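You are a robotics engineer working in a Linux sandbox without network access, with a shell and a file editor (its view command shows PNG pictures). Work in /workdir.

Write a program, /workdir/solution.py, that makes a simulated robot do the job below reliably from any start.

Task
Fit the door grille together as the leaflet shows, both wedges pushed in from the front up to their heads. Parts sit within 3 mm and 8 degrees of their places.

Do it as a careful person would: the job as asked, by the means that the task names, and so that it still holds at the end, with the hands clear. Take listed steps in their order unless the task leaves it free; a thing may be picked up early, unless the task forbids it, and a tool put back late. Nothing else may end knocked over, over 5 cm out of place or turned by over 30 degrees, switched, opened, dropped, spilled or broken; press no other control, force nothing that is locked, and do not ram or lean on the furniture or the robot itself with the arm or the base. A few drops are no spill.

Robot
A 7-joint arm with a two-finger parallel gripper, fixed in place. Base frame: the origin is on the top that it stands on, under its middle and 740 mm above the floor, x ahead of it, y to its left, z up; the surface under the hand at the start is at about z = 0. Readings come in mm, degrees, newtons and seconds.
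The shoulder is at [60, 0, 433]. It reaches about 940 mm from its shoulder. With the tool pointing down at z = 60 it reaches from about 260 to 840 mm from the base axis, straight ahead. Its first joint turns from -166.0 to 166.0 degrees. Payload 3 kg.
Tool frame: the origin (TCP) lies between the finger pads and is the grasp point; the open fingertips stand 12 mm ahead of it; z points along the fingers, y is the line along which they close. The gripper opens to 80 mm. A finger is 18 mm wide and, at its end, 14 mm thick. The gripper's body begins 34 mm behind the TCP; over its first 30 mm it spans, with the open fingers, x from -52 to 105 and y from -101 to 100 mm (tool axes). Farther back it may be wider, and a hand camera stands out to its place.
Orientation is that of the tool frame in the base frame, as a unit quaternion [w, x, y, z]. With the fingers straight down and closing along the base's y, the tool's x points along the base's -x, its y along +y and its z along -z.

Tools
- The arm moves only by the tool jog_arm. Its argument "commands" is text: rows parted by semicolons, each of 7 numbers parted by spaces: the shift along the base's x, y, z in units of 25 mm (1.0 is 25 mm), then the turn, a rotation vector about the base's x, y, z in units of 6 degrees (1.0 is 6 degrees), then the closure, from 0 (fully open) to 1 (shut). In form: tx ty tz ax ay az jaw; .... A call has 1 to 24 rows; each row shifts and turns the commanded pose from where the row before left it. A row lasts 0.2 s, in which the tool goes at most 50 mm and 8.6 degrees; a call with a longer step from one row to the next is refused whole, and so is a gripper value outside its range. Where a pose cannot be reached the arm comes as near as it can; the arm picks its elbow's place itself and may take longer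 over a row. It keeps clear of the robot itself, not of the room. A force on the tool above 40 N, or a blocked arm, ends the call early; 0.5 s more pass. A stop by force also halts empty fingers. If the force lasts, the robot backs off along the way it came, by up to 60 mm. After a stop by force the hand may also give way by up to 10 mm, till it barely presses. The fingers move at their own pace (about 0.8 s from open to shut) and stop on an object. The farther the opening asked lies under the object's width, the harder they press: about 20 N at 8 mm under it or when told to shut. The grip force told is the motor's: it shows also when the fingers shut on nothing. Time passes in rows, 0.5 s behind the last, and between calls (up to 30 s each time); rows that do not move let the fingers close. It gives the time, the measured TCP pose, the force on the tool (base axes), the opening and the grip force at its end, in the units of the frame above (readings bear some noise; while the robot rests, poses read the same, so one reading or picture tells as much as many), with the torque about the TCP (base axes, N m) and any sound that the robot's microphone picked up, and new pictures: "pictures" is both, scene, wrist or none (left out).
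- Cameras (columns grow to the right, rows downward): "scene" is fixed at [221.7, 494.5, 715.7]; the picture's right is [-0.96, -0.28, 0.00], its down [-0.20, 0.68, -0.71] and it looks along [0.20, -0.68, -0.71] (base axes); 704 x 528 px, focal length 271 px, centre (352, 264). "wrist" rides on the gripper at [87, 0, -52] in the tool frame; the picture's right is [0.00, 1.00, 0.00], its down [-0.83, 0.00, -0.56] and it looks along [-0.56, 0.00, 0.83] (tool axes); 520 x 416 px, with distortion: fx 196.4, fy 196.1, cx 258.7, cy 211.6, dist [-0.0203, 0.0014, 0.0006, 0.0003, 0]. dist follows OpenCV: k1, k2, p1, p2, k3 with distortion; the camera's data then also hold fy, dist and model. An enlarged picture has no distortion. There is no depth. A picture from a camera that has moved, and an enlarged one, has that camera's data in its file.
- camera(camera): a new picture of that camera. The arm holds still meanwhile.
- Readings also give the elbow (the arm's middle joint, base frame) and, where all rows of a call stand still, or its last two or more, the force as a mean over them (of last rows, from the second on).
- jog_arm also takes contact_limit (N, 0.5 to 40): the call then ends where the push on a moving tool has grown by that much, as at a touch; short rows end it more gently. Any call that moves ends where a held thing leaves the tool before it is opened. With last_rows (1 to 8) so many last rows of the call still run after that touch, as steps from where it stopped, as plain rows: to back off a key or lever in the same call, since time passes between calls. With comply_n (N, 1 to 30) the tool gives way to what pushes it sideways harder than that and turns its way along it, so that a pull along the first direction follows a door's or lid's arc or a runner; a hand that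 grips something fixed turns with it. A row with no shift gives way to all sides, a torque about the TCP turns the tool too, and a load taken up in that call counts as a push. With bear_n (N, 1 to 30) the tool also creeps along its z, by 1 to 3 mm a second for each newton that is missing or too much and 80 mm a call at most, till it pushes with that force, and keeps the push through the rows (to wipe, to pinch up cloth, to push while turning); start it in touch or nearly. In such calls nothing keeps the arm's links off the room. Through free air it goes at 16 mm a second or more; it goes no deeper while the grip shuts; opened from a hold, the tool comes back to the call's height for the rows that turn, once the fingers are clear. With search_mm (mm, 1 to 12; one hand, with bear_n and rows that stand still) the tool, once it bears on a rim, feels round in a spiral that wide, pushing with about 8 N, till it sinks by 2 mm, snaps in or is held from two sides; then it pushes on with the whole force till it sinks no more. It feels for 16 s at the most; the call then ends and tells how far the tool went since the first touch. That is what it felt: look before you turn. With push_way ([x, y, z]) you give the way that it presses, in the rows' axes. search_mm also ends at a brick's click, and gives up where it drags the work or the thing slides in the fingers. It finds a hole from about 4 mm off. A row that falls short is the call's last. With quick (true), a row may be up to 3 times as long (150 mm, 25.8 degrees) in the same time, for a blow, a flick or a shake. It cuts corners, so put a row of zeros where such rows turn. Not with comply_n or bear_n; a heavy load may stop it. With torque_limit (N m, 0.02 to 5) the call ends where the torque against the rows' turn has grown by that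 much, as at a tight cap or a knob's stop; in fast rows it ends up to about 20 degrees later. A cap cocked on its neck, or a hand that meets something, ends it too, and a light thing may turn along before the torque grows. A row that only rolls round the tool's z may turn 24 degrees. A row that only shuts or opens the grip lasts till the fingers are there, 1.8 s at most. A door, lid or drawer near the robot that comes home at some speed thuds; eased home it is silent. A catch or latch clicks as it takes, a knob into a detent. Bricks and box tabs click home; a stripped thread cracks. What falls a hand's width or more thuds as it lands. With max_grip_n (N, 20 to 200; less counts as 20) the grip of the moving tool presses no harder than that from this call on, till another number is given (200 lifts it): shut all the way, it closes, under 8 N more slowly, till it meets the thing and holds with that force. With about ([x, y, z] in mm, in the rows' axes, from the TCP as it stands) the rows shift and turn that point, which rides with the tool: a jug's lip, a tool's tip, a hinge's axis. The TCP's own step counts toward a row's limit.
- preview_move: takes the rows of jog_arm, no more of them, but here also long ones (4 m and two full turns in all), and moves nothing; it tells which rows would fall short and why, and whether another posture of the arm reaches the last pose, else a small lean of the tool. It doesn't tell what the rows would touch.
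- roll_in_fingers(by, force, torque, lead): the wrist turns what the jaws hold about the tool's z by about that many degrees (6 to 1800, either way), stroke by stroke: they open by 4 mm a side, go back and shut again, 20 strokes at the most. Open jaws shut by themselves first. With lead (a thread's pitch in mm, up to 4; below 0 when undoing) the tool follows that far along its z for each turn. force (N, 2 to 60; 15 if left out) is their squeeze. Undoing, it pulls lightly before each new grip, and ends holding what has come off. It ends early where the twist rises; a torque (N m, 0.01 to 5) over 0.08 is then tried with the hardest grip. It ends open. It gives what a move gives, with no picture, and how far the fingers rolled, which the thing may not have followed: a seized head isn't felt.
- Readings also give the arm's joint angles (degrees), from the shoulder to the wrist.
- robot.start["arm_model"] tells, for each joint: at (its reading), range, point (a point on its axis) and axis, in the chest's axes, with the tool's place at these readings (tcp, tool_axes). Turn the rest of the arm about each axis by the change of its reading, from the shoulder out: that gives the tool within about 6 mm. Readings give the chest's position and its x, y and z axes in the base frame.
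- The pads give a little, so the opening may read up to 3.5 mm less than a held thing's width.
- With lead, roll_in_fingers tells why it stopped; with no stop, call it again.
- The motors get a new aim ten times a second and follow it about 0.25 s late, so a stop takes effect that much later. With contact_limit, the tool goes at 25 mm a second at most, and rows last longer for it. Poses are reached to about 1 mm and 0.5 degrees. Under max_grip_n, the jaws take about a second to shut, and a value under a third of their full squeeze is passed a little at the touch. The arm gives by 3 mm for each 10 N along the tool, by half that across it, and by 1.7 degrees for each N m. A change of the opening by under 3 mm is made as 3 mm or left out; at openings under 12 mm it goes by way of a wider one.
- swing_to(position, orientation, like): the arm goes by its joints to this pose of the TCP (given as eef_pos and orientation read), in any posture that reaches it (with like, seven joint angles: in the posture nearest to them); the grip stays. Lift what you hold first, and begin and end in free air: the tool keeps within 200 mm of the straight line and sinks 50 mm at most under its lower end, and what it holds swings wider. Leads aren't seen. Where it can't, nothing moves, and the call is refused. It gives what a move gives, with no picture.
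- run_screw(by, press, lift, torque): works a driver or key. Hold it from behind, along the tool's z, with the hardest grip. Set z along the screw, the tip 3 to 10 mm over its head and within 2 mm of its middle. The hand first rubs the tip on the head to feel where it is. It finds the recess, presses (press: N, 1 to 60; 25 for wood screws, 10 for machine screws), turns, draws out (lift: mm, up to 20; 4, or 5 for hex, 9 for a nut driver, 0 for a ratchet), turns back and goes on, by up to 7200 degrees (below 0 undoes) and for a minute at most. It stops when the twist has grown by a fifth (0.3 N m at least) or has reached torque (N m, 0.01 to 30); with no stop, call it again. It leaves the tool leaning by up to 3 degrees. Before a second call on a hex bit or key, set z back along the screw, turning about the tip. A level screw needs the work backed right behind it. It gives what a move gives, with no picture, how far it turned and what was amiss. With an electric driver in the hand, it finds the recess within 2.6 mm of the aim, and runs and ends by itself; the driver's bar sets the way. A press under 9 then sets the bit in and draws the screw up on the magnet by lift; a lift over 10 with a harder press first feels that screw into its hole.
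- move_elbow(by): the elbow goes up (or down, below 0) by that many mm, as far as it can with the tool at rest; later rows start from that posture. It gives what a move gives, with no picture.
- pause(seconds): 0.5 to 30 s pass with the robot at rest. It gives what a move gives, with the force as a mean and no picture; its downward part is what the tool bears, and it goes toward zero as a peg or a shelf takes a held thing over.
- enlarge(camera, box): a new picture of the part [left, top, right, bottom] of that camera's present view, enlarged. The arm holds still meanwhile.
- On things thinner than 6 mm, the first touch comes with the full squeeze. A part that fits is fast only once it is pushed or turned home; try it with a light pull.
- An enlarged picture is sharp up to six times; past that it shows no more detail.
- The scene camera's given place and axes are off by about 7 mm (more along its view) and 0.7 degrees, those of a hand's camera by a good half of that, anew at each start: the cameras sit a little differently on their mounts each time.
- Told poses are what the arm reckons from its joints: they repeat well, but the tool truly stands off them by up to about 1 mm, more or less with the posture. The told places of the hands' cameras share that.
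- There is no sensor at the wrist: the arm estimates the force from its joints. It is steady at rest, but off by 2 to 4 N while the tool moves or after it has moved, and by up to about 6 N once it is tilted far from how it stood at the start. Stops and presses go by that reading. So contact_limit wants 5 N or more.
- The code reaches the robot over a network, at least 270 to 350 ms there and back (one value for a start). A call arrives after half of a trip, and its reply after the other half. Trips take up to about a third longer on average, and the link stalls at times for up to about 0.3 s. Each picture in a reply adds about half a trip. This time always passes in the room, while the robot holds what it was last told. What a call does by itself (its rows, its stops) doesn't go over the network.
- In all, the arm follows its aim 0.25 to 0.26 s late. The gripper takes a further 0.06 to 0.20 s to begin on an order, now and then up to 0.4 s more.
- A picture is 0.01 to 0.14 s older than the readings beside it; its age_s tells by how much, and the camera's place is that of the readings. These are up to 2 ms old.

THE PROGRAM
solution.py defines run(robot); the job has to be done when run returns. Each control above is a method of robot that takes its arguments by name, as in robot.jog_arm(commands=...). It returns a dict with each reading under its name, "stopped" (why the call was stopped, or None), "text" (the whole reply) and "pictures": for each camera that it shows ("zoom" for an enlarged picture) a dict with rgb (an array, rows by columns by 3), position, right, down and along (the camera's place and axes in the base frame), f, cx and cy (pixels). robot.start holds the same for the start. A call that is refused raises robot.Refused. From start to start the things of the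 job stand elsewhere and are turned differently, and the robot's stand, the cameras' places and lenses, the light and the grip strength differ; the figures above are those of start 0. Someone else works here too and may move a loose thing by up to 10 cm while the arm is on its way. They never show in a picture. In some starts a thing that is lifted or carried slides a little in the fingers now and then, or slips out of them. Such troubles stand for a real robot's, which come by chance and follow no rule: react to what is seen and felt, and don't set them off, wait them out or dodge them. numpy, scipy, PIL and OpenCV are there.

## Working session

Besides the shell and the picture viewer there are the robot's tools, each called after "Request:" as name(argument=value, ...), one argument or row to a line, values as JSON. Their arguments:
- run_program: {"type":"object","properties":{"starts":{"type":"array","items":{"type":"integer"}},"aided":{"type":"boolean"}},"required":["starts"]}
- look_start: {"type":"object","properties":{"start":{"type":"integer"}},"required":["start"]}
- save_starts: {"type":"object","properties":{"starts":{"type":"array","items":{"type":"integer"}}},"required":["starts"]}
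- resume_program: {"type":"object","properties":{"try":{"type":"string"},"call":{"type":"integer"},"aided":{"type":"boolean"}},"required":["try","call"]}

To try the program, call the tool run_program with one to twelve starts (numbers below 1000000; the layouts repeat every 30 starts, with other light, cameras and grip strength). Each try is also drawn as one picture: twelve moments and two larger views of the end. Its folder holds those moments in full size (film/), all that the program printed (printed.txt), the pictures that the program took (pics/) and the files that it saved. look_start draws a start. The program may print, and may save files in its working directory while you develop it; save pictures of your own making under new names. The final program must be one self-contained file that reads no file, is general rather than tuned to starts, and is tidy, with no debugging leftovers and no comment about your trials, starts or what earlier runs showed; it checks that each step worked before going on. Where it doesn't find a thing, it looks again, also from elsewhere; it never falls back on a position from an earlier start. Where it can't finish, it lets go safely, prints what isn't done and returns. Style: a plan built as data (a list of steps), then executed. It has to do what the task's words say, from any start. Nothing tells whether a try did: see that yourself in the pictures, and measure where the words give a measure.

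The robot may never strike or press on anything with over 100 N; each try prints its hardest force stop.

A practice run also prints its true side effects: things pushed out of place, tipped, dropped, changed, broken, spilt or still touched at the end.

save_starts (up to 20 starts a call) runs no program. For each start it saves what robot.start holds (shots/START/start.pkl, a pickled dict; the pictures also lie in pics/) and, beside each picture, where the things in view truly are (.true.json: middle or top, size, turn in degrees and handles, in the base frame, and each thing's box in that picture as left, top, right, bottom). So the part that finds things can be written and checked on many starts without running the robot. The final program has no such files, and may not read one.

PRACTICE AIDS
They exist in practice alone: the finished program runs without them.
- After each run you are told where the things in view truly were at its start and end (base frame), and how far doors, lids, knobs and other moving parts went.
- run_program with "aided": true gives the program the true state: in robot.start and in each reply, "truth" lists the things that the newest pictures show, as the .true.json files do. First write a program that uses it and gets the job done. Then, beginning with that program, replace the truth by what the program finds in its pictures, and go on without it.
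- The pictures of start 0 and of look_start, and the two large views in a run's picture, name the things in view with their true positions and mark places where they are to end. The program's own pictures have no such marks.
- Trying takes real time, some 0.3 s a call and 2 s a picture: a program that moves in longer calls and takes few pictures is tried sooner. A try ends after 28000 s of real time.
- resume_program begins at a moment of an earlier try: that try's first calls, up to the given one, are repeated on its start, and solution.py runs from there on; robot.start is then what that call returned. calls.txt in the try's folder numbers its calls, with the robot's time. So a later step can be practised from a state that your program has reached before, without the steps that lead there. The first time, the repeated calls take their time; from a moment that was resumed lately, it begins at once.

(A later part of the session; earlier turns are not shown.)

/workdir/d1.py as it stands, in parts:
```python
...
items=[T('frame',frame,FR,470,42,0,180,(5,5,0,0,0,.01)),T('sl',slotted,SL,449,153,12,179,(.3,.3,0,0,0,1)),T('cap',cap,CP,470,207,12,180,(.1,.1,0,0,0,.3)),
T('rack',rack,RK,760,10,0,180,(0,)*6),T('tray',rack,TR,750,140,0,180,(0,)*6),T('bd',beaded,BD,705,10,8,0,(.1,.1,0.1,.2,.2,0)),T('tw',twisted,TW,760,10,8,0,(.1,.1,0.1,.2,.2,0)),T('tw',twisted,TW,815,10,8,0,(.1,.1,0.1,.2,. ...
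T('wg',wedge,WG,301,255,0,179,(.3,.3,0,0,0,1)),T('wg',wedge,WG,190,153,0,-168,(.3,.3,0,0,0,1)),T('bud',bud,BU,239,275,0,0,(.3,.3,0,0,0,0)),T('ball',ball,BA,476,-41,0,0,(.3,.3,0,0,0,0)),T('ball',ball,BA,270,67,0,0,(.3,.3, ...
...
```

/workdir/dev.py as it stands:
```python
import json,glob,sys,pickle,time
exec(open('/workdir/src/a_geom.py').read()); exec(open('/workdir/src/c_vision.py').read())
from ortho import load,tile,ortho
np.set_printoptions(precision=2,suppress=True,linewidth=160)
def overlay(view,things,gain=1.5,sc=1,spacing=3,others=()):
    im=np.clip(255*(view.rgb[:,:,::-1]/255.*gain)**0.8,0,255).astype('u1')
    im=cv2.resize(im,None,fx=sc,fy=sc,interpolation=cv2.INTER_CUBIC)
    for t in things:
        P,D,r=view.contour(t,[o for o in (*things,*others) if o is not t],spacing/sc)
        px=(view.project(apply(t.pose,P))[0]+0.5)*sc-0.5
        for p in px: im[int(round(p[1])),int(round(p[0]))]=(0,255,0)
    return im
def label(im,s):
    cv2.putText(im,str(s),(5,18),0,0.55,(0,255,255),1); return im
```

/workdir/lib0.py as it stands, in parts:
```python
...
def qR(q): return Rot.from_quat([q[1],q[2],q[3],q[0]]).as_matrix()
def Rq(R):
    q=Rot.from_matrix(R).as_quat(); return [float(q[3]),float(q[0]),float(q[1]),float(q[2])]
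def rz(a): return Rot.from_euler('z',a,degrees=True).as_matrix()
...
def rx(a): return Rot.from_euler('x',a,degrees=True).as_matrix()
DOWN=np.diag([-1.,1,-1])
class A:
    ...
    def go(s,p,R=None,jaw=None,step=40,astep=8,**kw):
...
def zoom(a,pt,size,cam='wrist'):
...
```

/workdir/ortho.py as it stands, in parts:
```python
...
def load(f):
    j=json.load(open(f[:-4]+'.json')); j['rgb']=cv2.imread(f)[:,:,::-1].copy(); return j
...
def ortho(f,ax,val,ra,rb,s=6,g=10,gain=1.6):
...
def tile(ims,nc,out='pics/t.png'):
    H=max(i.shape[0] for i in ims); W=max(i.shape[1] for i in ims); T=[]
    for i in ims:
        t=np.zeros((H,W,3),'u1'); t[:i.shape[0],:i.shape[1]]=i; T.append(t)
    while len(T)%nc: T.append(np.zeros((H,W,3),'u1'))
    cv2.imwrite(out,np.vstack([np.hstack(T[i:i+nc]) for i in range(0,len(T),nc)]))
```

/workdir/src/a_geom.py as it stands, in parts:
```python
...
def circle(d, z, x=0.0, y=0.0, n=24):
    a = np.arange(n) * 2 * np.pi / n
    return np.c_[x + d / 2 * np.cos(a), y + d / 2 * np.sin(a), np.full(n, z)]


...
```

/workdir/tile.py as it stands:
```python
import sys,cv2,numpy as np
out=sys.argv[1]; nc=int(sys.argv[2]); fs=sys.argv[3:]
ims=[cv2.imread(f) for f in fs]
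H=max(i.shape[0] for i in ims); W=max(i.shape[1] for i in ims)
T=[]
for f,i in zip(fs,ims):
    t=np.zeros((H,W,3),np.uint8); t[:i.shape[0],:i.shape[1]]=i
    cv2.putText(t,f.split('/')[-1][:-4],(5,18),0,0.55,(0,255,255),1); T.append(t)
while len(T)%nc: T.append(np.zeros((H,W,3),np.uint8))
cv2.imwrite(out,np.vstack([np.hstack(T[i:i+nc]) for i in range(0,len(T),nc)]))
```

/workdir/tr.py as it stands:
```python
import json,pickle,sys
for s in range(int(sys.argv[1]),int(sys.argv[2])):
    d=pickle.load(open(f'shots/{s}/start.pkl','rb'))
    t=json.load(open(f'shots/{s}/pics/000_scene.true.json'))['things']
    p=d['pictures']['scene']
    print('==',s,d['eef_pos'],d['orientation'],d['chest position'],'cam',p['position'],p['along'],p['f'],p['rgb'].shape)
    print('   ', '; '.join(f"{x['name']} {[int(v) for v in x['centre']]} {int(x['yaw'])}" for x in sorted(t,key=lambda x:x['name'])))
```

View /workdir/pics/t.png

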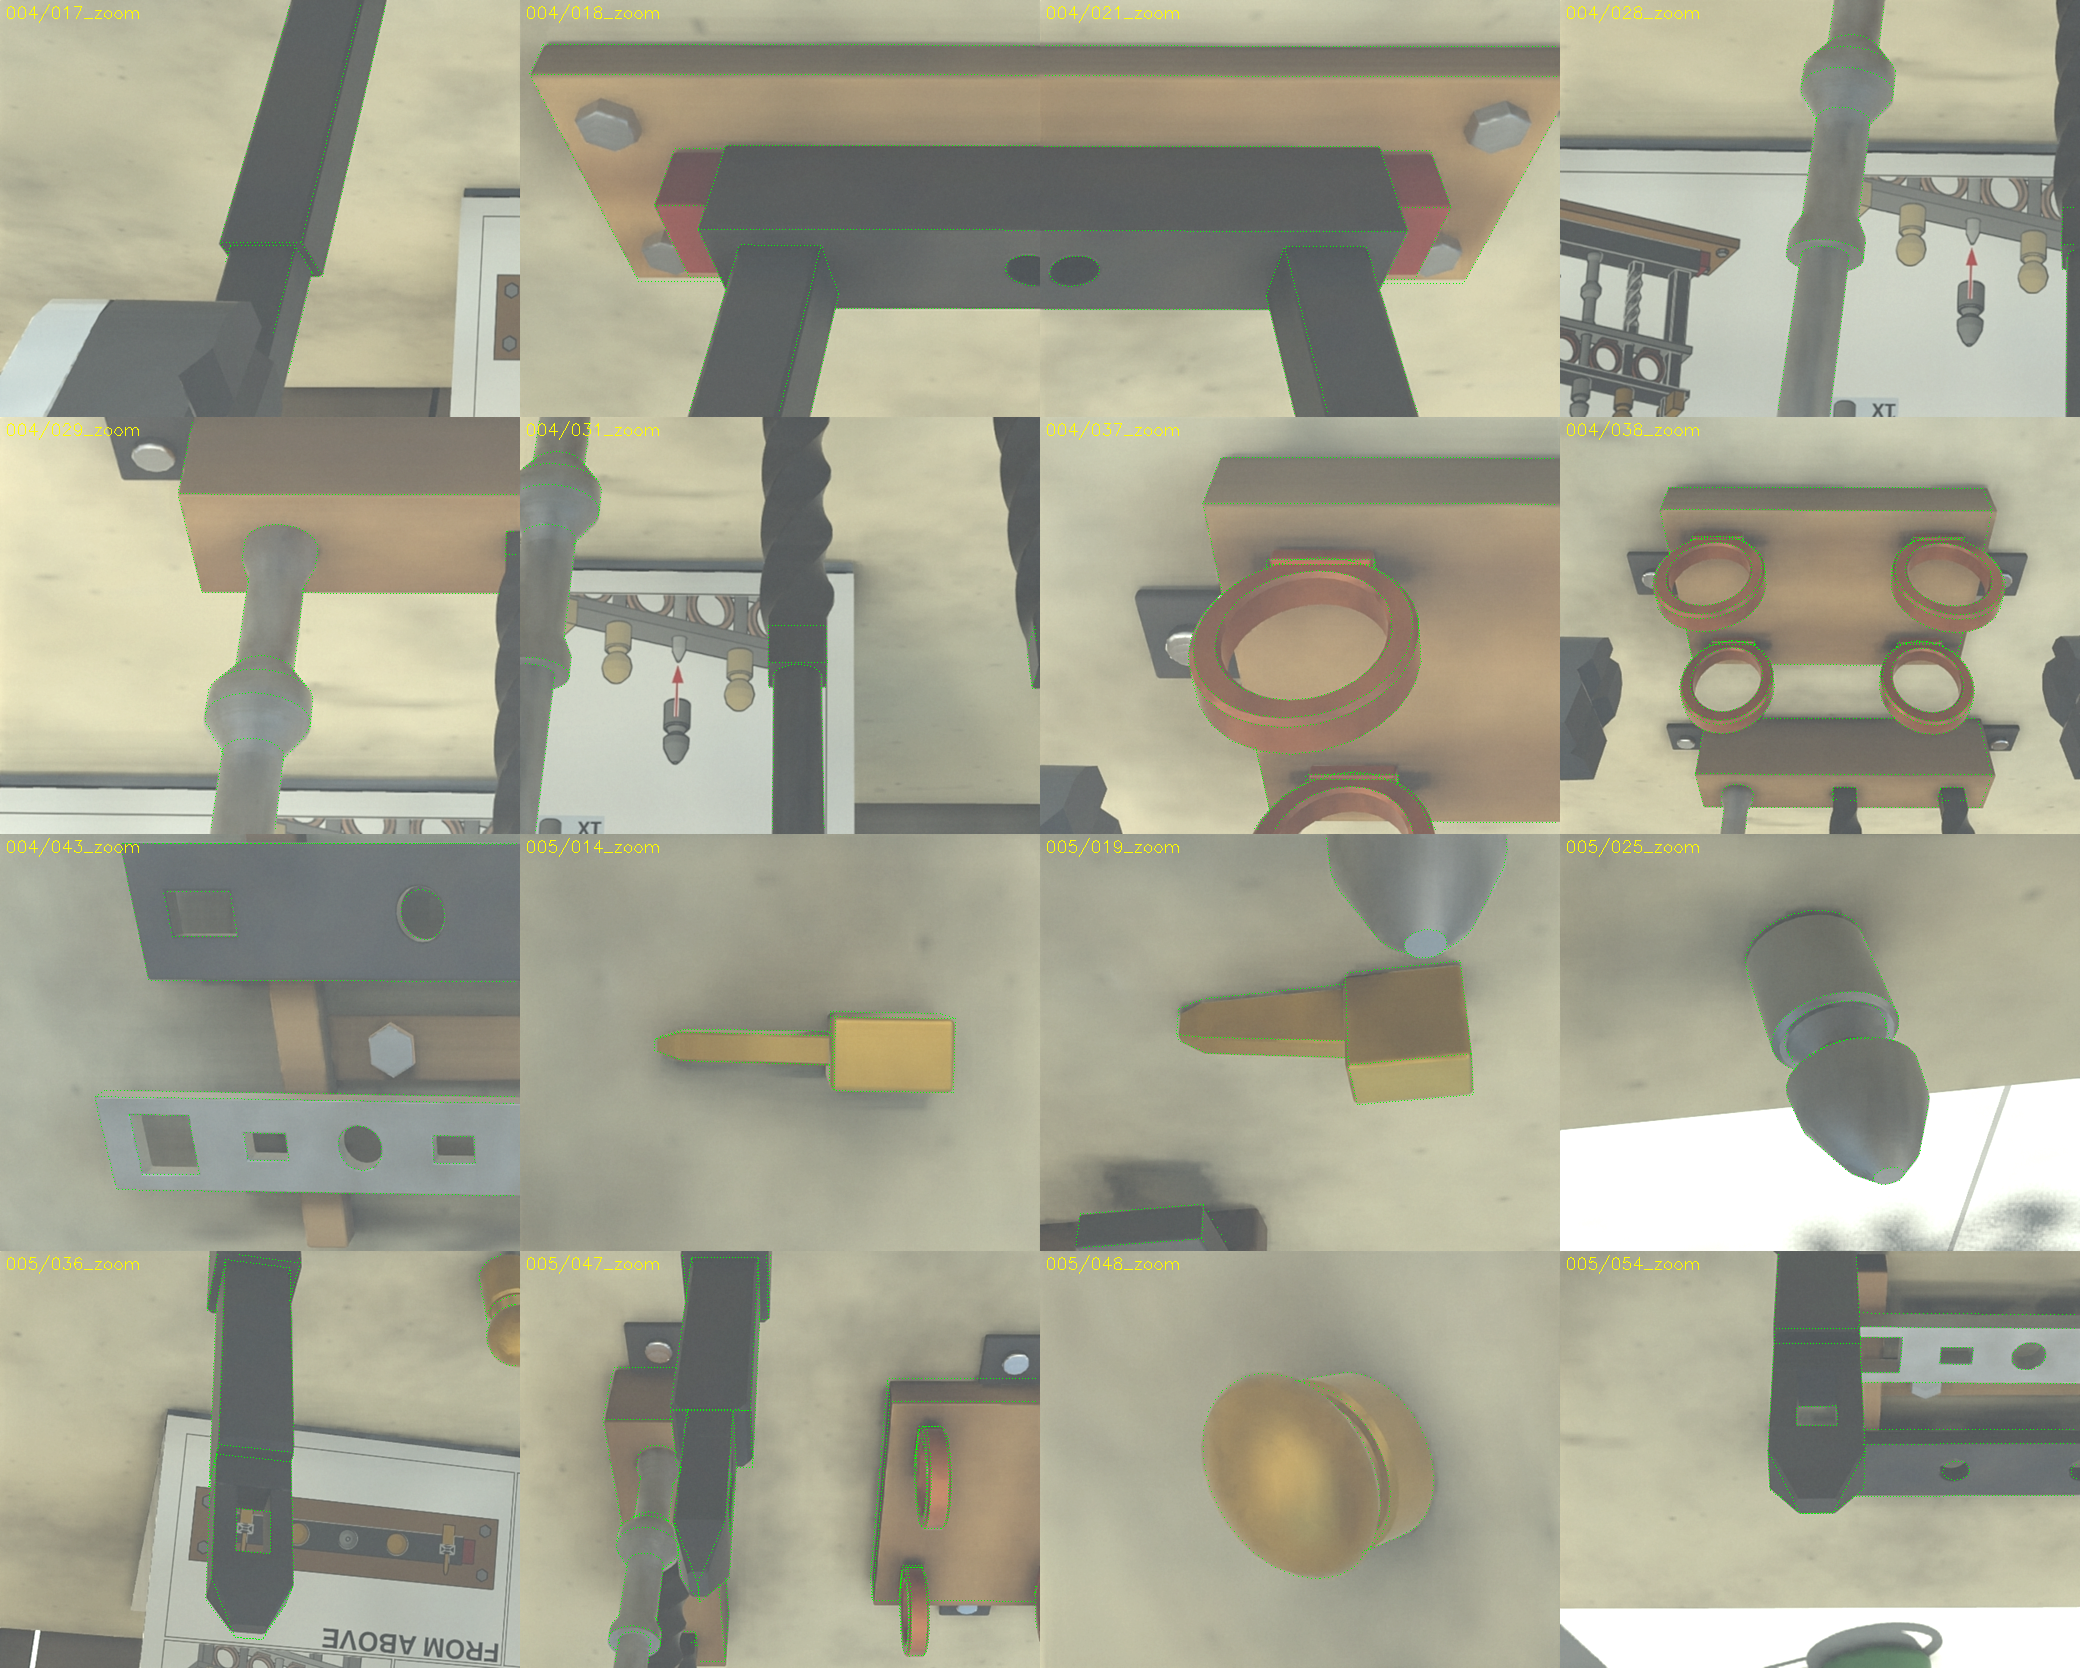

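```bash
cd /workdir; python3 - <<'EOF'
from ortho import *
import pickle
ims=[]
for s in (0,3,5,8,11,12,14,17):
    j=pickle.load(open(f'shots/{s}/start.pkl','rb'))['pictures']['scene']
    im=ortho(j,'z',100,(-300,320),(-350,350),0.8,50,1.3)
    for t in json.load(open(f'shots/{s}/pics/000_scene.true.json'))['things']:
        cv2.circle(im,(int((t['centre'][0]+300)*.8),int((350-t['centre'][1])*.8)),4,(0,0,255),1)
    ims.append(im)
tile(ims,4)
EOF
```

```text
(no output)
```

View /workdir/pics/t.png

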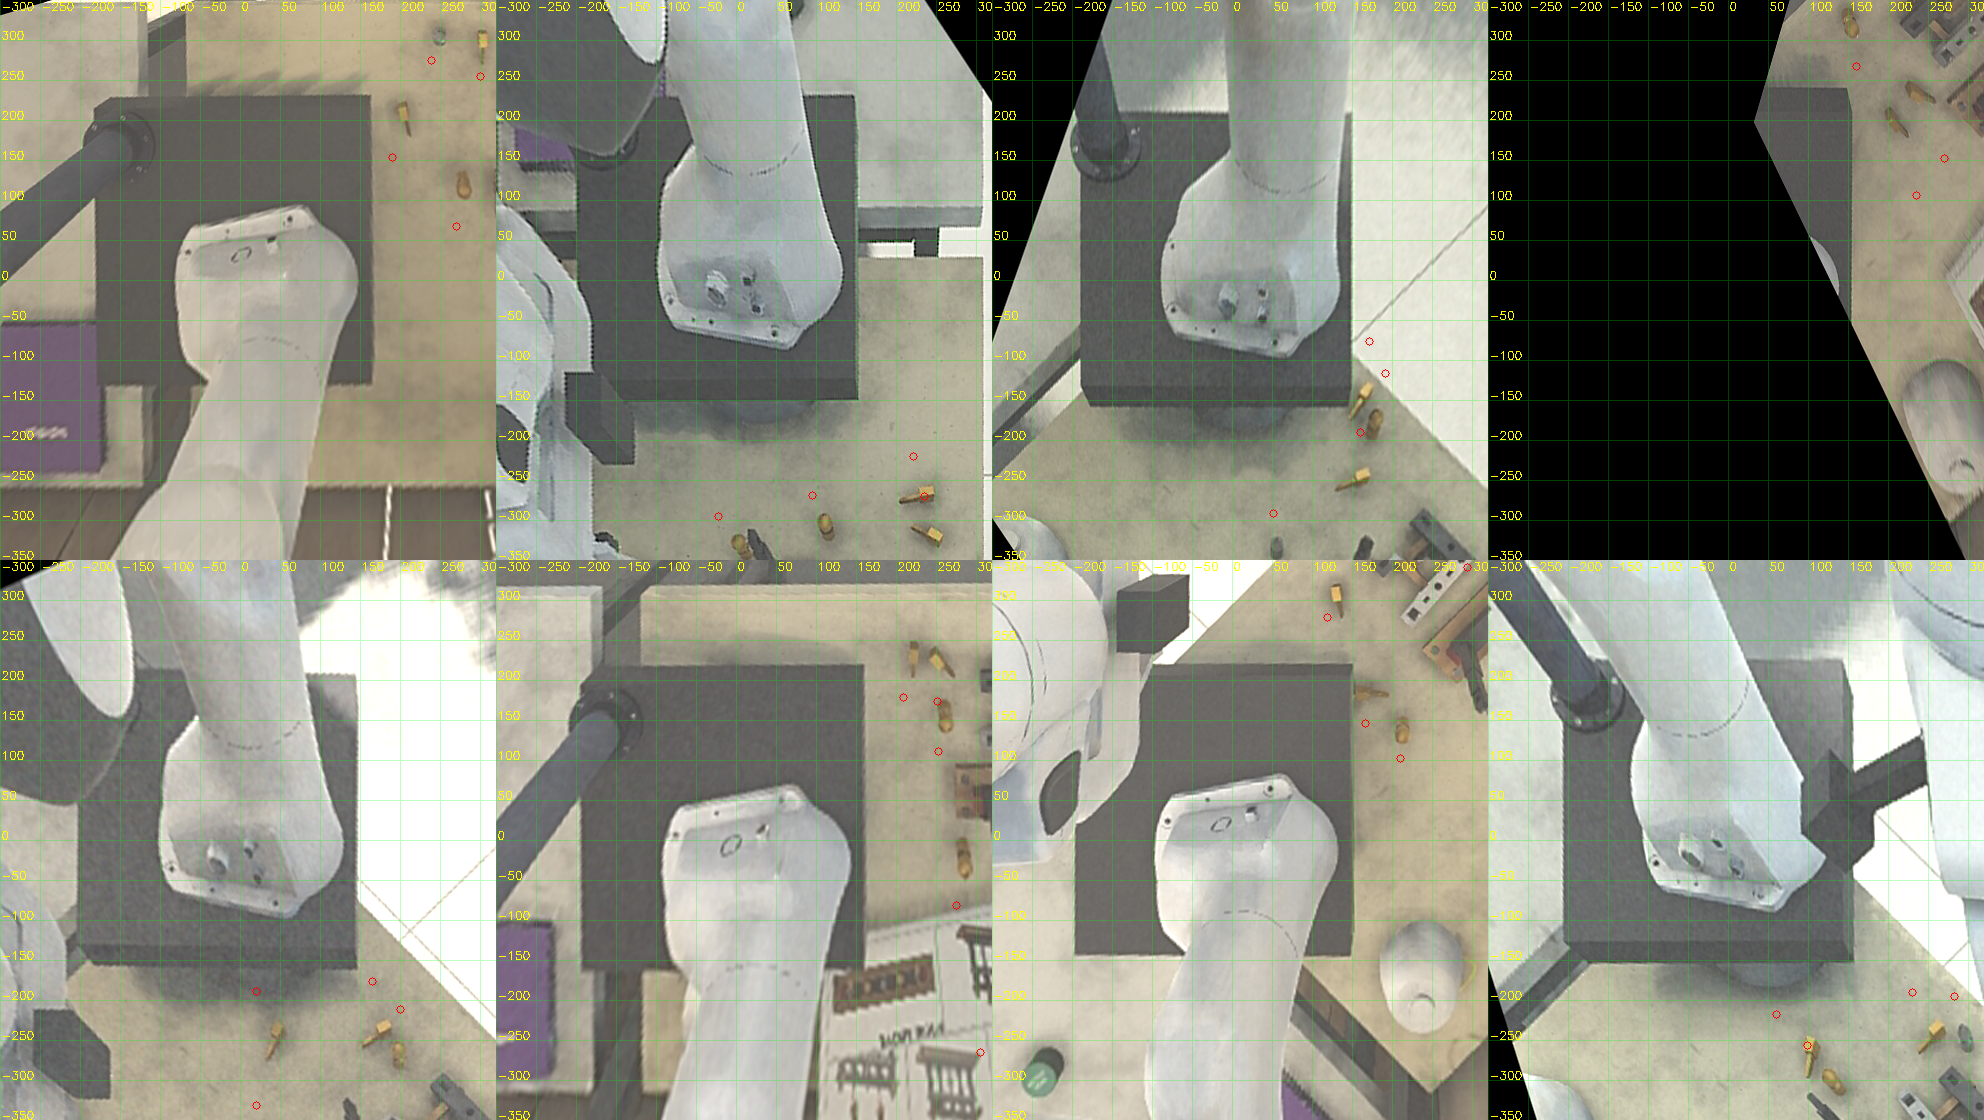

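```bash
cd /workdir
cat lib0.py > solution.py; cat >> solution.py <<'EOF'
def run(robot):
    a=A(robot)
    def s(r,t=''):
        a.last=r
        print(t,r['time_s'],r['eef_pos'],np.round(Rot.from_matrix(qR(r['orientation'])@DOWN.T).as_rotvec(degrees=True),2),r['ft_force'],r['grip_width'],r['grip_force'],r['stopped'],r['joint angles'])
    def j(rows,**kw): 
        r=robot.jog_arm(commands=';'.join(' '.join(f'{v:.5f}' for v in [x[0]/25,x[1]/25,x[2]/25,x[3]/6,x[4]/6,x[5]/6,x[6]]) for x in rows),pictures='none',**kw); s(r,str(rows[0])+'x%d'%len(rows)); return r
    s(robot.start)
    j([[20,40,-10,0,0,0,0]]*5); s(robot.pause(seconds=.5),'p'); s(robot.pause(seconds=.5),'p'); s(robot.pause(seconds=2),'p')
    j([[0,0,0,0,0,0,0]]); j([[0,0,0,0,0,0,0]]*3)
    for i in range(3): j([[0.3,0,0,0,0,0,0]])
    for i in range(3): j([[0,-0.3,0,0,0,0,0]])
    for i in range(3): j([[0,0,-1,0,0.2,0,0]])
    j([[0,0,-20,0,0,0,0]]*3+[[0]*7]*3); s(robot.pause(seconds=.5),'p')
    r=robot.swing_to(position=[450,250,350],orientation=Rq(DOWN),like=[30,-10,0,140,0,45,30]); s(r,'swing'); print(r['text']); s(robot.pause(seconds=.5),'p')
    j([[0]*7]*2)
    for w in (0.5,0.8,1,0.9,0.85,0.7): j([[0,0,0,0,0,0,w]])
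    j([[0,0,0,0,0,0,0]])
    for yaw in (0,90,-90):
        r=robot.swing_to(position=[350,200,380],orientation=Rq(rz(yaw)@DOWN),like=[30,-10,0,140,0,45,30-yaw]); s(r,'swing'); s(robot.pause(seconds=.5),'p')
        zoom(a,[350,200,470],420,'scene')
    r=robot.swing_to(position=[400,200,450],orientation=Rq(rx(90)@DOWN),like=[0,-10,0,140,0,45,30]); s(r,'swing'); s(robot.pause(seconds=.5),'p')
    zoom(a,[400,150,450],420,'scene')
    r=robot.swing_to(position=[400,0,300],orientation=Rq(DOWN),like=[0,-10,0,140,0,45,0]); s(r,'swing')
    for tgt,t in (([185,0,15],0),([185,0,15],30),([185,0,15],45),([230,0,15],0),([200,150,15],0)):
        d=np.array(tgt)-[400,0,300]
        r=robot.preview_move(commands=f"0 0 -6 0 {t/6} 0 0.5; {d[0]/25} {d[1]/25} {d[2]/25+6} 0 0 0 0.5"); print(tgt,t,{k:v for k,v in r.items()})
EOF
```

```text
(no output)
```

Request:
run_program(
  starts=[0],
)

```text
start 0: the program ran to its end; ended at 65 s after 45 calls; force stops 0; side effects: none; picture: runs/006_start0/film.png
truly, at the start (base frame, mm): twisted picket middle [815.0, 10.0, 95.0], turned 180.0 degrees; ball finial middle [476.0, -41.0, 21.0], turned 157.0 degrees; beaded picket middle [705.0, 10.0, 95.0], turned -180.0 degrees; bud finial middle [239.0, 275.0, 22.0], turned -32.0 degrees; twisted picket middle [760.0, 10.0, 95.0], turned 180.0 degrees; ball finial middle [270.0, 67.0, 21.0], turned 71.0 degrees; copper ring middle [790.0, 170.0, 29.0], turned 180.0 degrees; copper ring middle [790.0, 110.0, 29.0], turned 180.0 degrees; copper ring middle [710.0, 170.0, 29.0], turned 180.0 degrees; copper ring middle [710.0, 110.0, 29.0], turned 180.0 degrees; slotted rail middle [449.0, 153.0, 16.0], turned 179.0 degrees; cap rail middle [470.0, 207.0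, 16.0], turned 180.0 degrees; brass wedge middle [301.0, 255.0, 10.0], turned 179.0 degrees; brass wedge middle [190.0, 153.0, 10.0], turned -168.0 degrees; leaflet middle [570.0, -242.0, 133.0], turned 179.0 degrees
truly, at the end (base frame, mm): twisted picket middle [815.0, 10.0, 95.0], turned 180.0 degrees; ball finial middle [476.0, -41.0, 21.0], turned 157.0 degrees; beaded picket middle [705.0, 10.0, 95.0], turned -180.0 degrees; bud finial middle [239.0, 275.0, 22.0], turned -32.0 degrees; twisted picket middle [760.0, 10.0, 95.0], turned 180.0 degrees; ball finial middle [270.0, 67.0, 21.0], turned 71.0 degrees; copper ring middle [790.0, 170.0, 29.0], turned 180.0 degrees; copper ring middle [790.0, 110.0, 29.0], turned 180.0 degrees; copper ring middle [710.0, 170.0, 29.0], turned 180.0 degrees; copper ring middle [710.0, 110.0, 29.0], turned 180.0 degrees; slotted rail middle [449.0, 153.0, 16.0], turned 179.0 degrees; cap rail middle [470.0, 207.0, 16.0], turned 180.0 degrees; brass wedge middle [301.0, 255.0, 10.0], turned 179.0 degrees; brass wedge middle [190.0, 153.0, 10.0], turned -168.0 degrees; leaflet middle [570.0, -242.0, 133.0], turned 179.0 degrees
 -34.7, 25.6, 157.0, 17.0, 56.0, 110.8]
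swing 57.5 [400.1, 200.0, 450.1] [89.84  0.    0.  ] [1.6, -0.5, 4.2] 79.6 0.0 None [75.6, -66.1, -72.3, 163.3, 50.5, 35.4, -31.9]
p 58.9 [400.1, 200.0, 450.0] [89.84  0.13 -0.13] [1.9, -0.4, 4.2] 79.6 0.2 None [75.6, -66.0, -72.2, 163.3, 50.6, 35.4, -31.8]
swing 63.1 [400.0, -0.0, 300.0] [0.11 0.11 0.11] [0.2, 0.1, 1.8] 79.6 0.0 None [-17.4, -25.0, 19.9, 164.9, 13.2, 39.6, -9.6]
[185, 0, 15] 0 {'stopped': None, 'text': "would fall short: row 2 (row 2: the arm would meet the robot's body; short by 94.0 mm and 0.0 degrees; no clear posture reaches the last pose from here)", 'would fall short': "row 2 (row 2: the arm would meet the robot's body; short by 94.0 mm and 0.0 degrees; no clear posture reaches the last pose from here)", 'pictures': {}}
[185, 0, 15] 30 {'stopped': None, 'text': "would fall short: row 2 (row 2: the arm would meet the robot's body; short by 42.0 mm and 0.0 degrees; no clear posture reaches the last pose from here; it does with the tool turned by [-18.0, 21.0, 11.0] degrees about the base axes)", 'would fall short': "row 2 (row 2: the arm would meet the robot's body; short by 42.0 mm and 0.0 degrees; no clear posture reaches the last pose from here; it does with the tool turned by [-18.0, 21.0, 11.0] degrees about the base axes)", 'pictures': {}}
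[185, 0, 15] 45 {'stopped': None, 'text': 'every row is in reach', 'every row is in reach': '', 'pictures': {}}
[230, 0, 15] 0 {'stopped': None, 'text': "would fall short: row 2 (row 2: the arm would meet the robot's body; short by 33.0 mm and 0.0 degrees; no clear posture reaches the last pose from here; it does with the tool turned by [-21.0, 21.0, 0.0] degrees about the base axes)", 'would fall short': "row 2 (row 2: the arm would meet the robot's body; short by 33.0 mm and 0.0 degrees; no clear posture reaches the last pose from here; it does with the tool turned by [-21.0, 21.0, 0.0] degrees about the base axes)", 'pictures': {}}
[200, 150, 15] 0 {'stopped': None, 'text': "would fall short: row 2 (row 2: the arm would meet the robot's body; short by 68.0 mm and 0.0 degrees; no clear posture reaches the last pose from here; it does with the tool turned by [0.0, 30.0, 0.0] degrees about the base axes)", 'would fall short': "row 2 (row 2: the arm would meet the robot's body; short by 68.0 mm and 0.0 degrees; no clear posture reaches the last pose from here; it does with the tool turned by [0.0, 30.0, 0.0] degrees about the base axes)", 'pictures': {}}
```

```bash
cd /workdir; R=$(ls -d runs/* | tail -1); cut -c1-900 $R/printed.txt; python3 tile.py pics/t.png 2 $(ls $R/pics/*zoom.png)
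```

```text
 0.0 [397.9, -101.3, 394.9] [ 0.   -0.11 -0.23] [0.0, 0.0, 0.0] 80.0 0.1 None [-14.3, -32.9, -2.4, 156.1, -1.5, 56.6, -15.3]
[20, 40, -10, 0, 0, 0, 0]x5 1.7 [498.1, 99.4, 344.8] [-0.23  0.   -0.23] [0.1, -1.9, 1.6] 80.0 0.0 None [-2.9, -10.2, 15.7, 143.7, 3.6, 46.3, 10.3]
p 3.1 [497.7, 98.7, 344.8] [ 0.11 -0.11 -0.23] [0.6, -1.6, 1.6] 80.0 0.2 None [-2.9, -10.4, 15.6, 143.9, 3.9, 46.1, 9.9]
p 4.5 [497.8, 98.7, 344.8] [ 0.11 -0.11 -0.23] [0.6, -1.8, 1.7] 80.0 0.0 None [-2.9, -10.3, 15.6, 143.8, 3.9, 46.1, 9.9]
p 7.3 [497.8, 98.7, 344.8] [ 0.11 -0.11 -0.23] [0.6, -1.7, 1.4] 80.0 0.0 None [-2.9, -10.3, 15.6, 143.8, 3.9, 46.1, 9.9]
[0, 0, 0, 0, 0, 0, 0]x1 8.4 [497.8, 98.7, 344.8] [ 0.11 -0.11 -0.23] [0.4, -1.8, 1.7] 80.0 0.1 None [-2.9, -10.3, 15.6, 143.8, 3.9, 46.1, 9.9]
[0, 0, 0, 0, 0, 0, 0]x3 9.8 [497.8, 98.7, 344.8] [ 0.11 -0.11 -0.23] [0.4, -1.6, 1.6] 80.0 0.2 None [-2.9, -10.3, 15.6, 143.8, 3.9, 46.1, 9.9]
[0.3, 0, 0, 0, 0, 0, 0]x1 10.9 [497.8, 98.7, 344.8] [ 0.11 -0.11 -0.23] [0.8, -1.6, 1.5] 80.0 0.1 None [-2.9, -10.3, 15.6, 143.8, 3.9, 46.1, 9.9]
[0.3, 0, 0, 0, 0, 0, 0]x1 12.0 [497.8, 98.7, 344.8] [ 0.11 -0.11 -0.23] [0.5, -1.7, 1.5] 80.0 0.0 None [-2.9, -10.3, 15.6, 143.8, 3.9, 46.1, 9.9]
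[0.3, 0, 0, 0, 0, 0, 0]x1 13.1 [498.8, 99.1, 344.9] [ 0.11 -0.11 -0.11] [0.3, -1.9, 1.7] 80.0 0.1 None [-2.9, -10.2, 15.6, 143.7, 3.8, 46.1, 10.0]
[0, -0.3, 0, 0, 0, 0, 0]x1 14.2 [499.2, 97.9, 344.8] [ 0.11 -0.11 -0.23] [0.4, -1.1, 1.4] 80.0 0.0 None [-2.9, -10.2, 15.5, 143.7, 3.8, 46.1, 9.9]
[0, -0.3, 0, 0, 0, 0, 0]x1 15.2 [499.2, 98.0, 344.7] [ 0.11 -0.11 -0.23] [0.4, -1.1, 1.6] 80.0 0.0 None [-2.9, -10.2, 15.5, 143.7, 3.8, 46.1, 9.9]
[0, -0.3, 0, 0, 0, 0, 0]x1 16.3 [499.2, 98.0, 344.7] [ 0.11 -0.11 -0.23] [0.5, -1.0, 1.3] 80.0 0.1 None [-2.9, -10.2, 15.5, 143.7, 3.8, 46.1, 9.9]
[0, 0, -1, 0, 0.2, 0, 0]x1 17.4 [499.2, 98.2, 343.9] [ 0.11 -0.11 -0.23] [0.6, -0.9, 1.5] 80.0 0.0 None [-2.9, -10.0, 15.5, 143.7, 3.8, 45.9, 9.9]
[0, 0, -1, 0, 0.2, 0, 0]x1 18.4 [499.0, 98.4, 342.5] [-0.11  0.46 -0.11] [0.2, -0.9, 1.6] 80.0 0.1 None [-3.0, -9.7, 15.6, 143.4, 3.6, 46.4, 10.1]
[0, 0, -1, 0, 0.2, 0, 0]x1 19.5 [498.5, 98.1, 342.1] [-0.11  0.34 -0.23] [0.4, -0.5, 1.8] 80.0 0.1 None [-3.0, -9.7, 15.6, 143.6, 3.6, 46.2, 10.0]
[0, 0, -20, 0, 0, 0, 0]x6 21.6 [498.2, 98.1, 281.6] [-0.11  0.34 -0.23] [0.9, -0.5, 3.2] 80.0 0.1 None [-3.2, -2.3, 15.9, 146.3, 1.1, 36.3, 12.0]
p 22.9 [498.2, 98.1, 281.6] [-0.11  0.34 -0.23] [1.2, -0.5, 3.2] 80.0 0.1 None [-3.2, -2.3, 15.9, 146.3, 1.1, 36.3, 12.0]
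swing 25.0 [450.1, 250.1, 350.0] [0.   0.   0.11] [0.6, -0.8, 0.9] 80.0 0.1 None [30.3, -8.1, 2.3, 140.8, 0.5, 47.2, 32.2]
time_s: 25.0
eef_pos: [450.1, 250.1, 350.0]
orientation: [0.0, -0.001, 1.0, 0.0]
ft_force: [0.6, -0.8, 0.9]
moment: [0.05, 0.06, -0.01]
grip_width: 80.0
grip_force: 0.1
joint angles: [30.3, -8.1, 2.3, 140.8, 0.5, 47.2, 32.2]
elbow: [90.9, 21.9, 756.9]
chest position: [-0.0, -0.1, 433.2]
chest axes: [[1.0, 0.0001, 0.0], [-0.0001, 1.0, 0.0], [0.0, 0.0, 1.0]]
p 26.3 [450.1, 250.1, 350.0] [0.11 0.11 0.11] [0.4, -0.6, 0.6] 80.0 0.0 None [30.3, -8.0, 2.3, 140.8, 0.6, 47.2, 32.1]
[0, 0, 0, 0, 0, 0, 0]x2 27.6 [450.1, 250.1, 350.0] [0.11 0.11 0.11] [0.6, -0.6, 0.9] 80.0 0.1 None [30.3, -8.0, 2.3, 140.8, 0.6, 47.2, 32.1]
[0, 0, 0, 0, 0, 0, 0.5]x1 29.1 [450.1, 250.1, 350.0] [0.11 0.11 0.11] [0.4, -0.6, 0.8] 40.0 0.0 None [30.3, -8.0, 2.3, 140.8, 0.6, 47.2, 32.1]
[0, 0, 0, 0, 0, 0, 0.8]x1 30.4 [450.1, 250.1, 350.0] [0.11 0.11 0.11] [0.4, -0.7, 0.8] 16.0 0.1 None [30.3, -8.0, 2.3, 140.8, 0.6, 47.2, 32.1]
[0, 0, 0, 0, 0, 0, 1]x1 31.6 [450.1, 250.1, 350.0] [0.11 0.11 0.11] [0.5, -0.7, 0.8] 0.0 16.0 None [30.3, -8.0, 2.3, 140.8, 0.6, 47.2, 32.1]
[0, 0, 0, 0, 0, 0, 0.9]x1 32.8 [450.1, 250.1, 350.0] [0.11 0.11 0.11] [0.6, -0.7, 0.8] 8.0 0.1 None [30.3, -8.0, 2.3, 140.8, 0.6, 47.2, 32.1]
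[0, 0, 0, 0, 0, 0, 0.85]x1 34.5 [450.1, 250.0, 350.0] [0.11 0.11 0.11] [0.6, -0.7, 0.7] 12.0 0.1 None [30.3, -8.0, 2.3, 140.8, 0.6, 47.2, 32.1]
[0, 0, 0, 0, 0, 0, 0.7]x1 35.9 [450.1, 250.1, 350.0] [0.11 0.11 0.11] [0.6, -0.5, 0.9] 24.0 0.1 None [30.3, -8.0, 2.3, 140.8, 0.6, 47.2, 32.1]
[0, 0, 0, 0, 0, 0, 0]x1 37.5 [450.1, 250.1, 350.0] [0.11 0.11 0.11] [0.7, -0.7, 0.8] 79.6 0.1 None [30.3, -8.0, 2.3, 140.8, 0.6, 47.2, 32.1]
swing 39.3 [349.8, 200.0, 380.3] [0.11 0.   0.11] [1.7, 0.1, 0.4] 79.6 0.1 None [32.6, -31.7, 2.0, 157.5, 1.4, 54.1, 33.4]
p 40.6 [350.2, 200.1, 380.3] [0.11 0.11 0.11] [1.7, 0.0, 0.5] 79.6 0.1 None [32.6, -31.6, 2.0, 157.4, 1.4, 54.2, 33.3]
swing 44.2 [350.0, 200.2, 380.0] [ 0.13  0.25 90.08] [1.4, -0.6, 1.3] 79.6 0.1 None [33.2, -31.5, 1.4, 157.3, 0.9, 54.3, -56.2]
p 45.6 [349.9, 200.2, 380.0] [ 0.    0.13 90.  ] [1.2, -0.4, 1.1] 79.6 0.0 None [33.3, -31.5, 1.4, 157.3, 0.9, 54.3, -56.1]
swing 51.1 [350.1, 199.9, 380.1] [  0.13  -0.25 -89.84] [-0.5, -0.2, 1.6] 79.6 0.1 None [9.2, -34.7, 25.6, 157.0, 17.0, 56.0, 110.8]
p 52.5 [350.1, 199.9, 380.0] [  0.13  -0.25 -89.68] [-0.3, -0.2, 1.4] 79.6 0.2 None [9.2, -34.7, 25.6, 157.0, 17.0, 56.0, 110.8]
swing 57.5 [400.1, 200.0, 450.1] [89.84  0.    0.  ] [1.6, -0.5, 4.2] 79.6 0.0 None [75.6, -66.1, -72.3, 163.3, 50.5, 35.4, -31.9]
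p 58.9 [400.1, 200.0, 450.0] [89.84  0.13 -0.13] [1.9, -0.4, 4.2] 79.6 0.2 None [75.6, -66.0, -72.2, 163.3, 50.6, 35.4, -31.8]
swing 63.1 [400.0, -0.0, 300.0] [0.11 0.11 0.11] [0.2, 0.1, 1.8] 79.6 0.0 None [-17.4, -25.0, 19.9, 164.9, 13.2, 39.6, -9.6]
[185, 0, 15] 0 {'stopped': None, 'text': "would fall short: row 2 (row 2: the arm would meet the robot's body; short by 94.0 mm and 0.0 degrees; no clear posture reaches the last pose from here)", 'would fall short': "row 2 (row 2: the arm would meet the robot's body; short by 94.0 mm and 0.0 degrees; no clear posture reaches the last pose from here)", 'pictures': {}}
[185, 0, 15] 30 {'stopped': None, 'text': "would fall short: row 2 (row 2: the arm would meet the robot's body; short by 42.0 mm and 0.0 degrees; no clear posture reaches the last pose from here; it does with the tool turned by [-18.0, 21.0, 11.0] degrees about the base axes)", 'would fall short': "row 2 (row 2: the arm would meet the robot's body; short by 42.0 mm and 0.0 degrees; no clear posture reaches the last pose from here; it does with the tool turned by [-18.0, 21.0, 11.0] degrees about the base axes)", 'pictures': {}}
[185, 0, 15] 45 {'stopped': None, 'text': 'every row is in reach', 'every row is in reach': '', 'pictures': {}}
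[230, 0, 15] 0 {'stopped': None, 'text': "would fall short: row 2 (row 2: the arm would meet the robot's body; short by 33.0 mm and 0.0 degrees; no clear posture reaches the last pose from here; it does with the tool turned by [-21.0, 21.0, 0.0] degrees about the base axes)", 'would fall short': "row 2 (row 2: the arm would meet the robot's body; short by 33.0 mm and 0.0 degrees; no clear posture reaches the last pose from here; it does with the tool turned by [-21.0, 21.0, 0.0] degrees about the base axes)", 'pictures': {}}
[200, 150, 15] 0 {'stopped': None, 'text': "would fall short: row 2 (row 2: the arm would meet the robot's body; short by 68.0 mm and 0.0 degrees; no clear posture reaches the last pose from here; it does with the tool turned by [0.0, 30.0, 0.0] degrees about the base axes)", 'would fall short': "row 2 (row 2: the arm would meet the robot's body; short by 68.0 mm and 0.0 degrees; no clear posture reaches the last pose from here; it does with the tool turned by [0.0, 30.0, 0.0] degrees about the base axes)", 'pictures': {}}
```

View /workdir/pics/t.png

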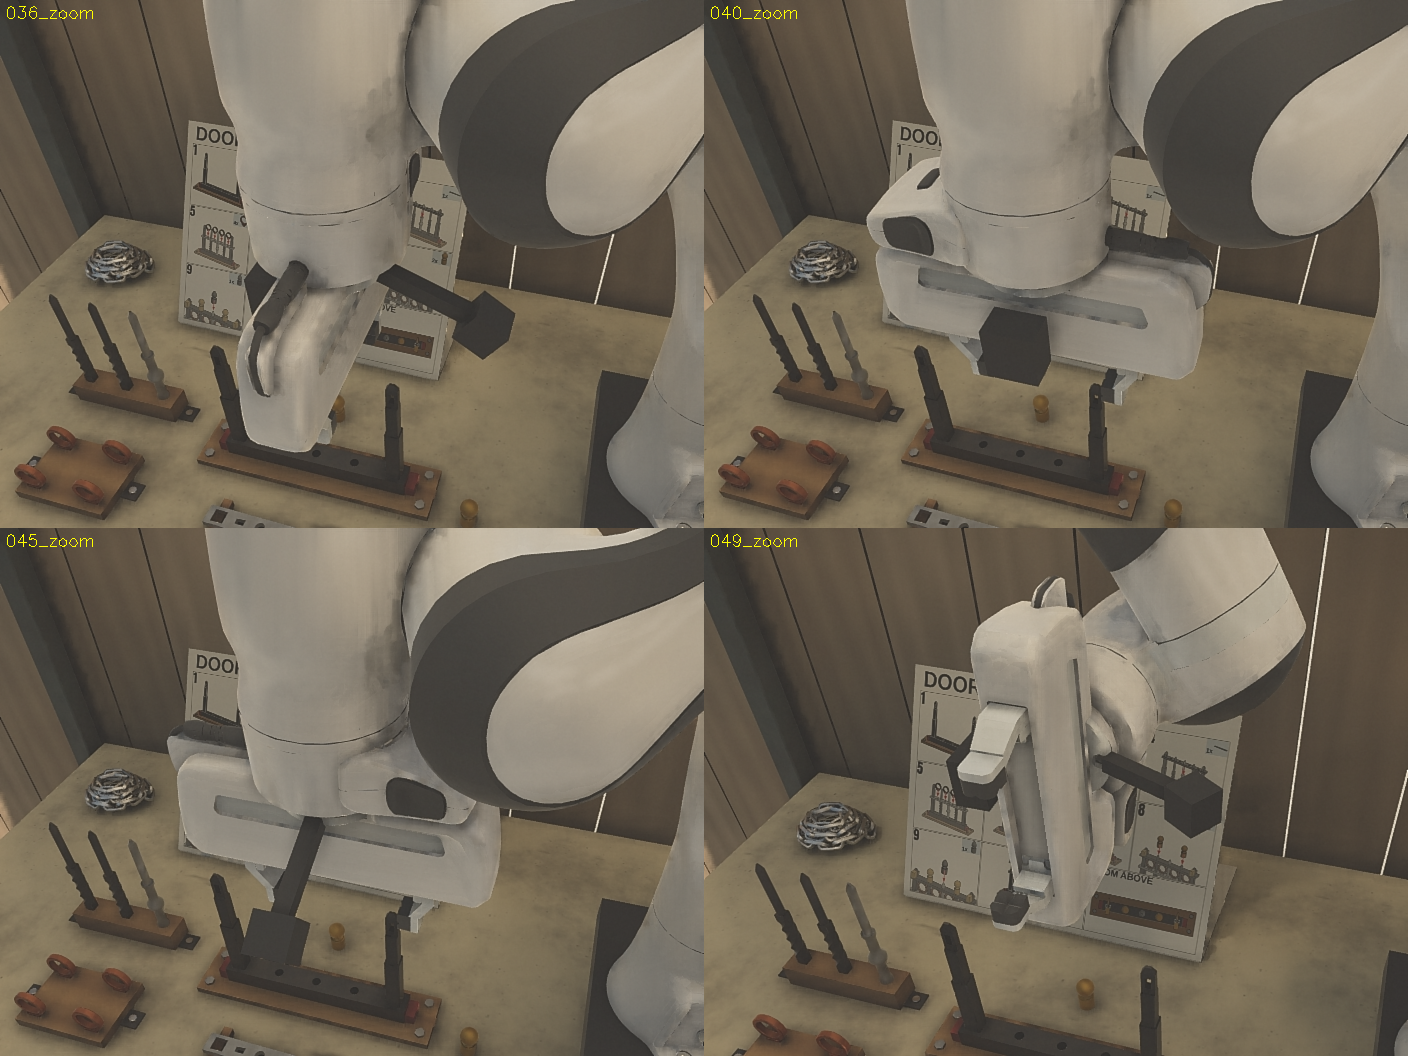

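```bash
cd /workdir
cat lib0.py > solution.py; cat >> solution.py <<'EOF'
def run(robot):
    a=A(robot)
    def sw(p,R):
        a.last=robot.swing_to(position=list(p),orientation=Rq(R),like=[10,0,0,140,0,45,10]); a.p=np.array(p,float); a.R=R
    def rest(): a.last=robot.pause(seconds=0.5); print('rest',a.last['eef_pos'],a.last['ft_force'],a.last['moment'],a.last['grip_width'],a.last['grip_force'])
    def take(p,up,open_=0.6):
        p=np.array(p,float)+[0.7,0.3,-0.8]
        a.go(p+[0,0,60],jaw=open_,pictures='none'); a.go(p,step=15,pictures='none'); rest(); a.go(p,jaw=1,pictures='none'); rest()
        a.go(p+[0,0,30],step=10,pictures='none'); rest(); a.go([p[0],p[1],up],pictures='none'); rest()
        return p
    def back(p,up):
        sw([p[0],p[1],up],DOWN); a.go(p+[0,0,30],pictures='none'); rest(); a.go(p,step=5,pictures='none',contact_limit=8); rest(); a.p=np.array(a.last['eef_pos']); a.go(a.p,jaw=0.6,pictures='none'); a.go([p[0],p[1],up],pictures='none')
    def show(off,size):
        for R in (rx(45)@DOWN, rx(100)@DOWN):
            c=np.array([290,280,490.]); p=c-R@[0,0,off]
            sw(p,R); rest(); zoom(a,c,size,'scene')
    sw([760,10,260],DOWN)
    p=take([760,10,168],260); robot.camera(camera='wrist'); zoom(a,[760,10,110],70); zoom(a,[760,10,250],70)
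    a.go([650,150,400],pictures='none'); show(145,80); back(p,260)
    sw([710,110,260],DOWN)
    p=take([710,110,48],200); robot.camera(camera='wrist'); zoom(a,[710,110,180],70)
    a.go([700,150,400],pictures='none'); show(25,80); back(p,260)
    sw([470,207,260],DOWN)
    p=take([470,207,22],260,0.4); robot.camera(camera='wrist'); a.go([470,207,400],pictures='none'); show(0,260); back(p,260)
    sw([476,-41,300],rz(90)@DOWN)
    p=take([476,-41,18],300,0.5); robot.camera(camera='wrist'); zoom(a,[476,-41,300],70); show(5,80)
EOF
```

```text
(no output)
```

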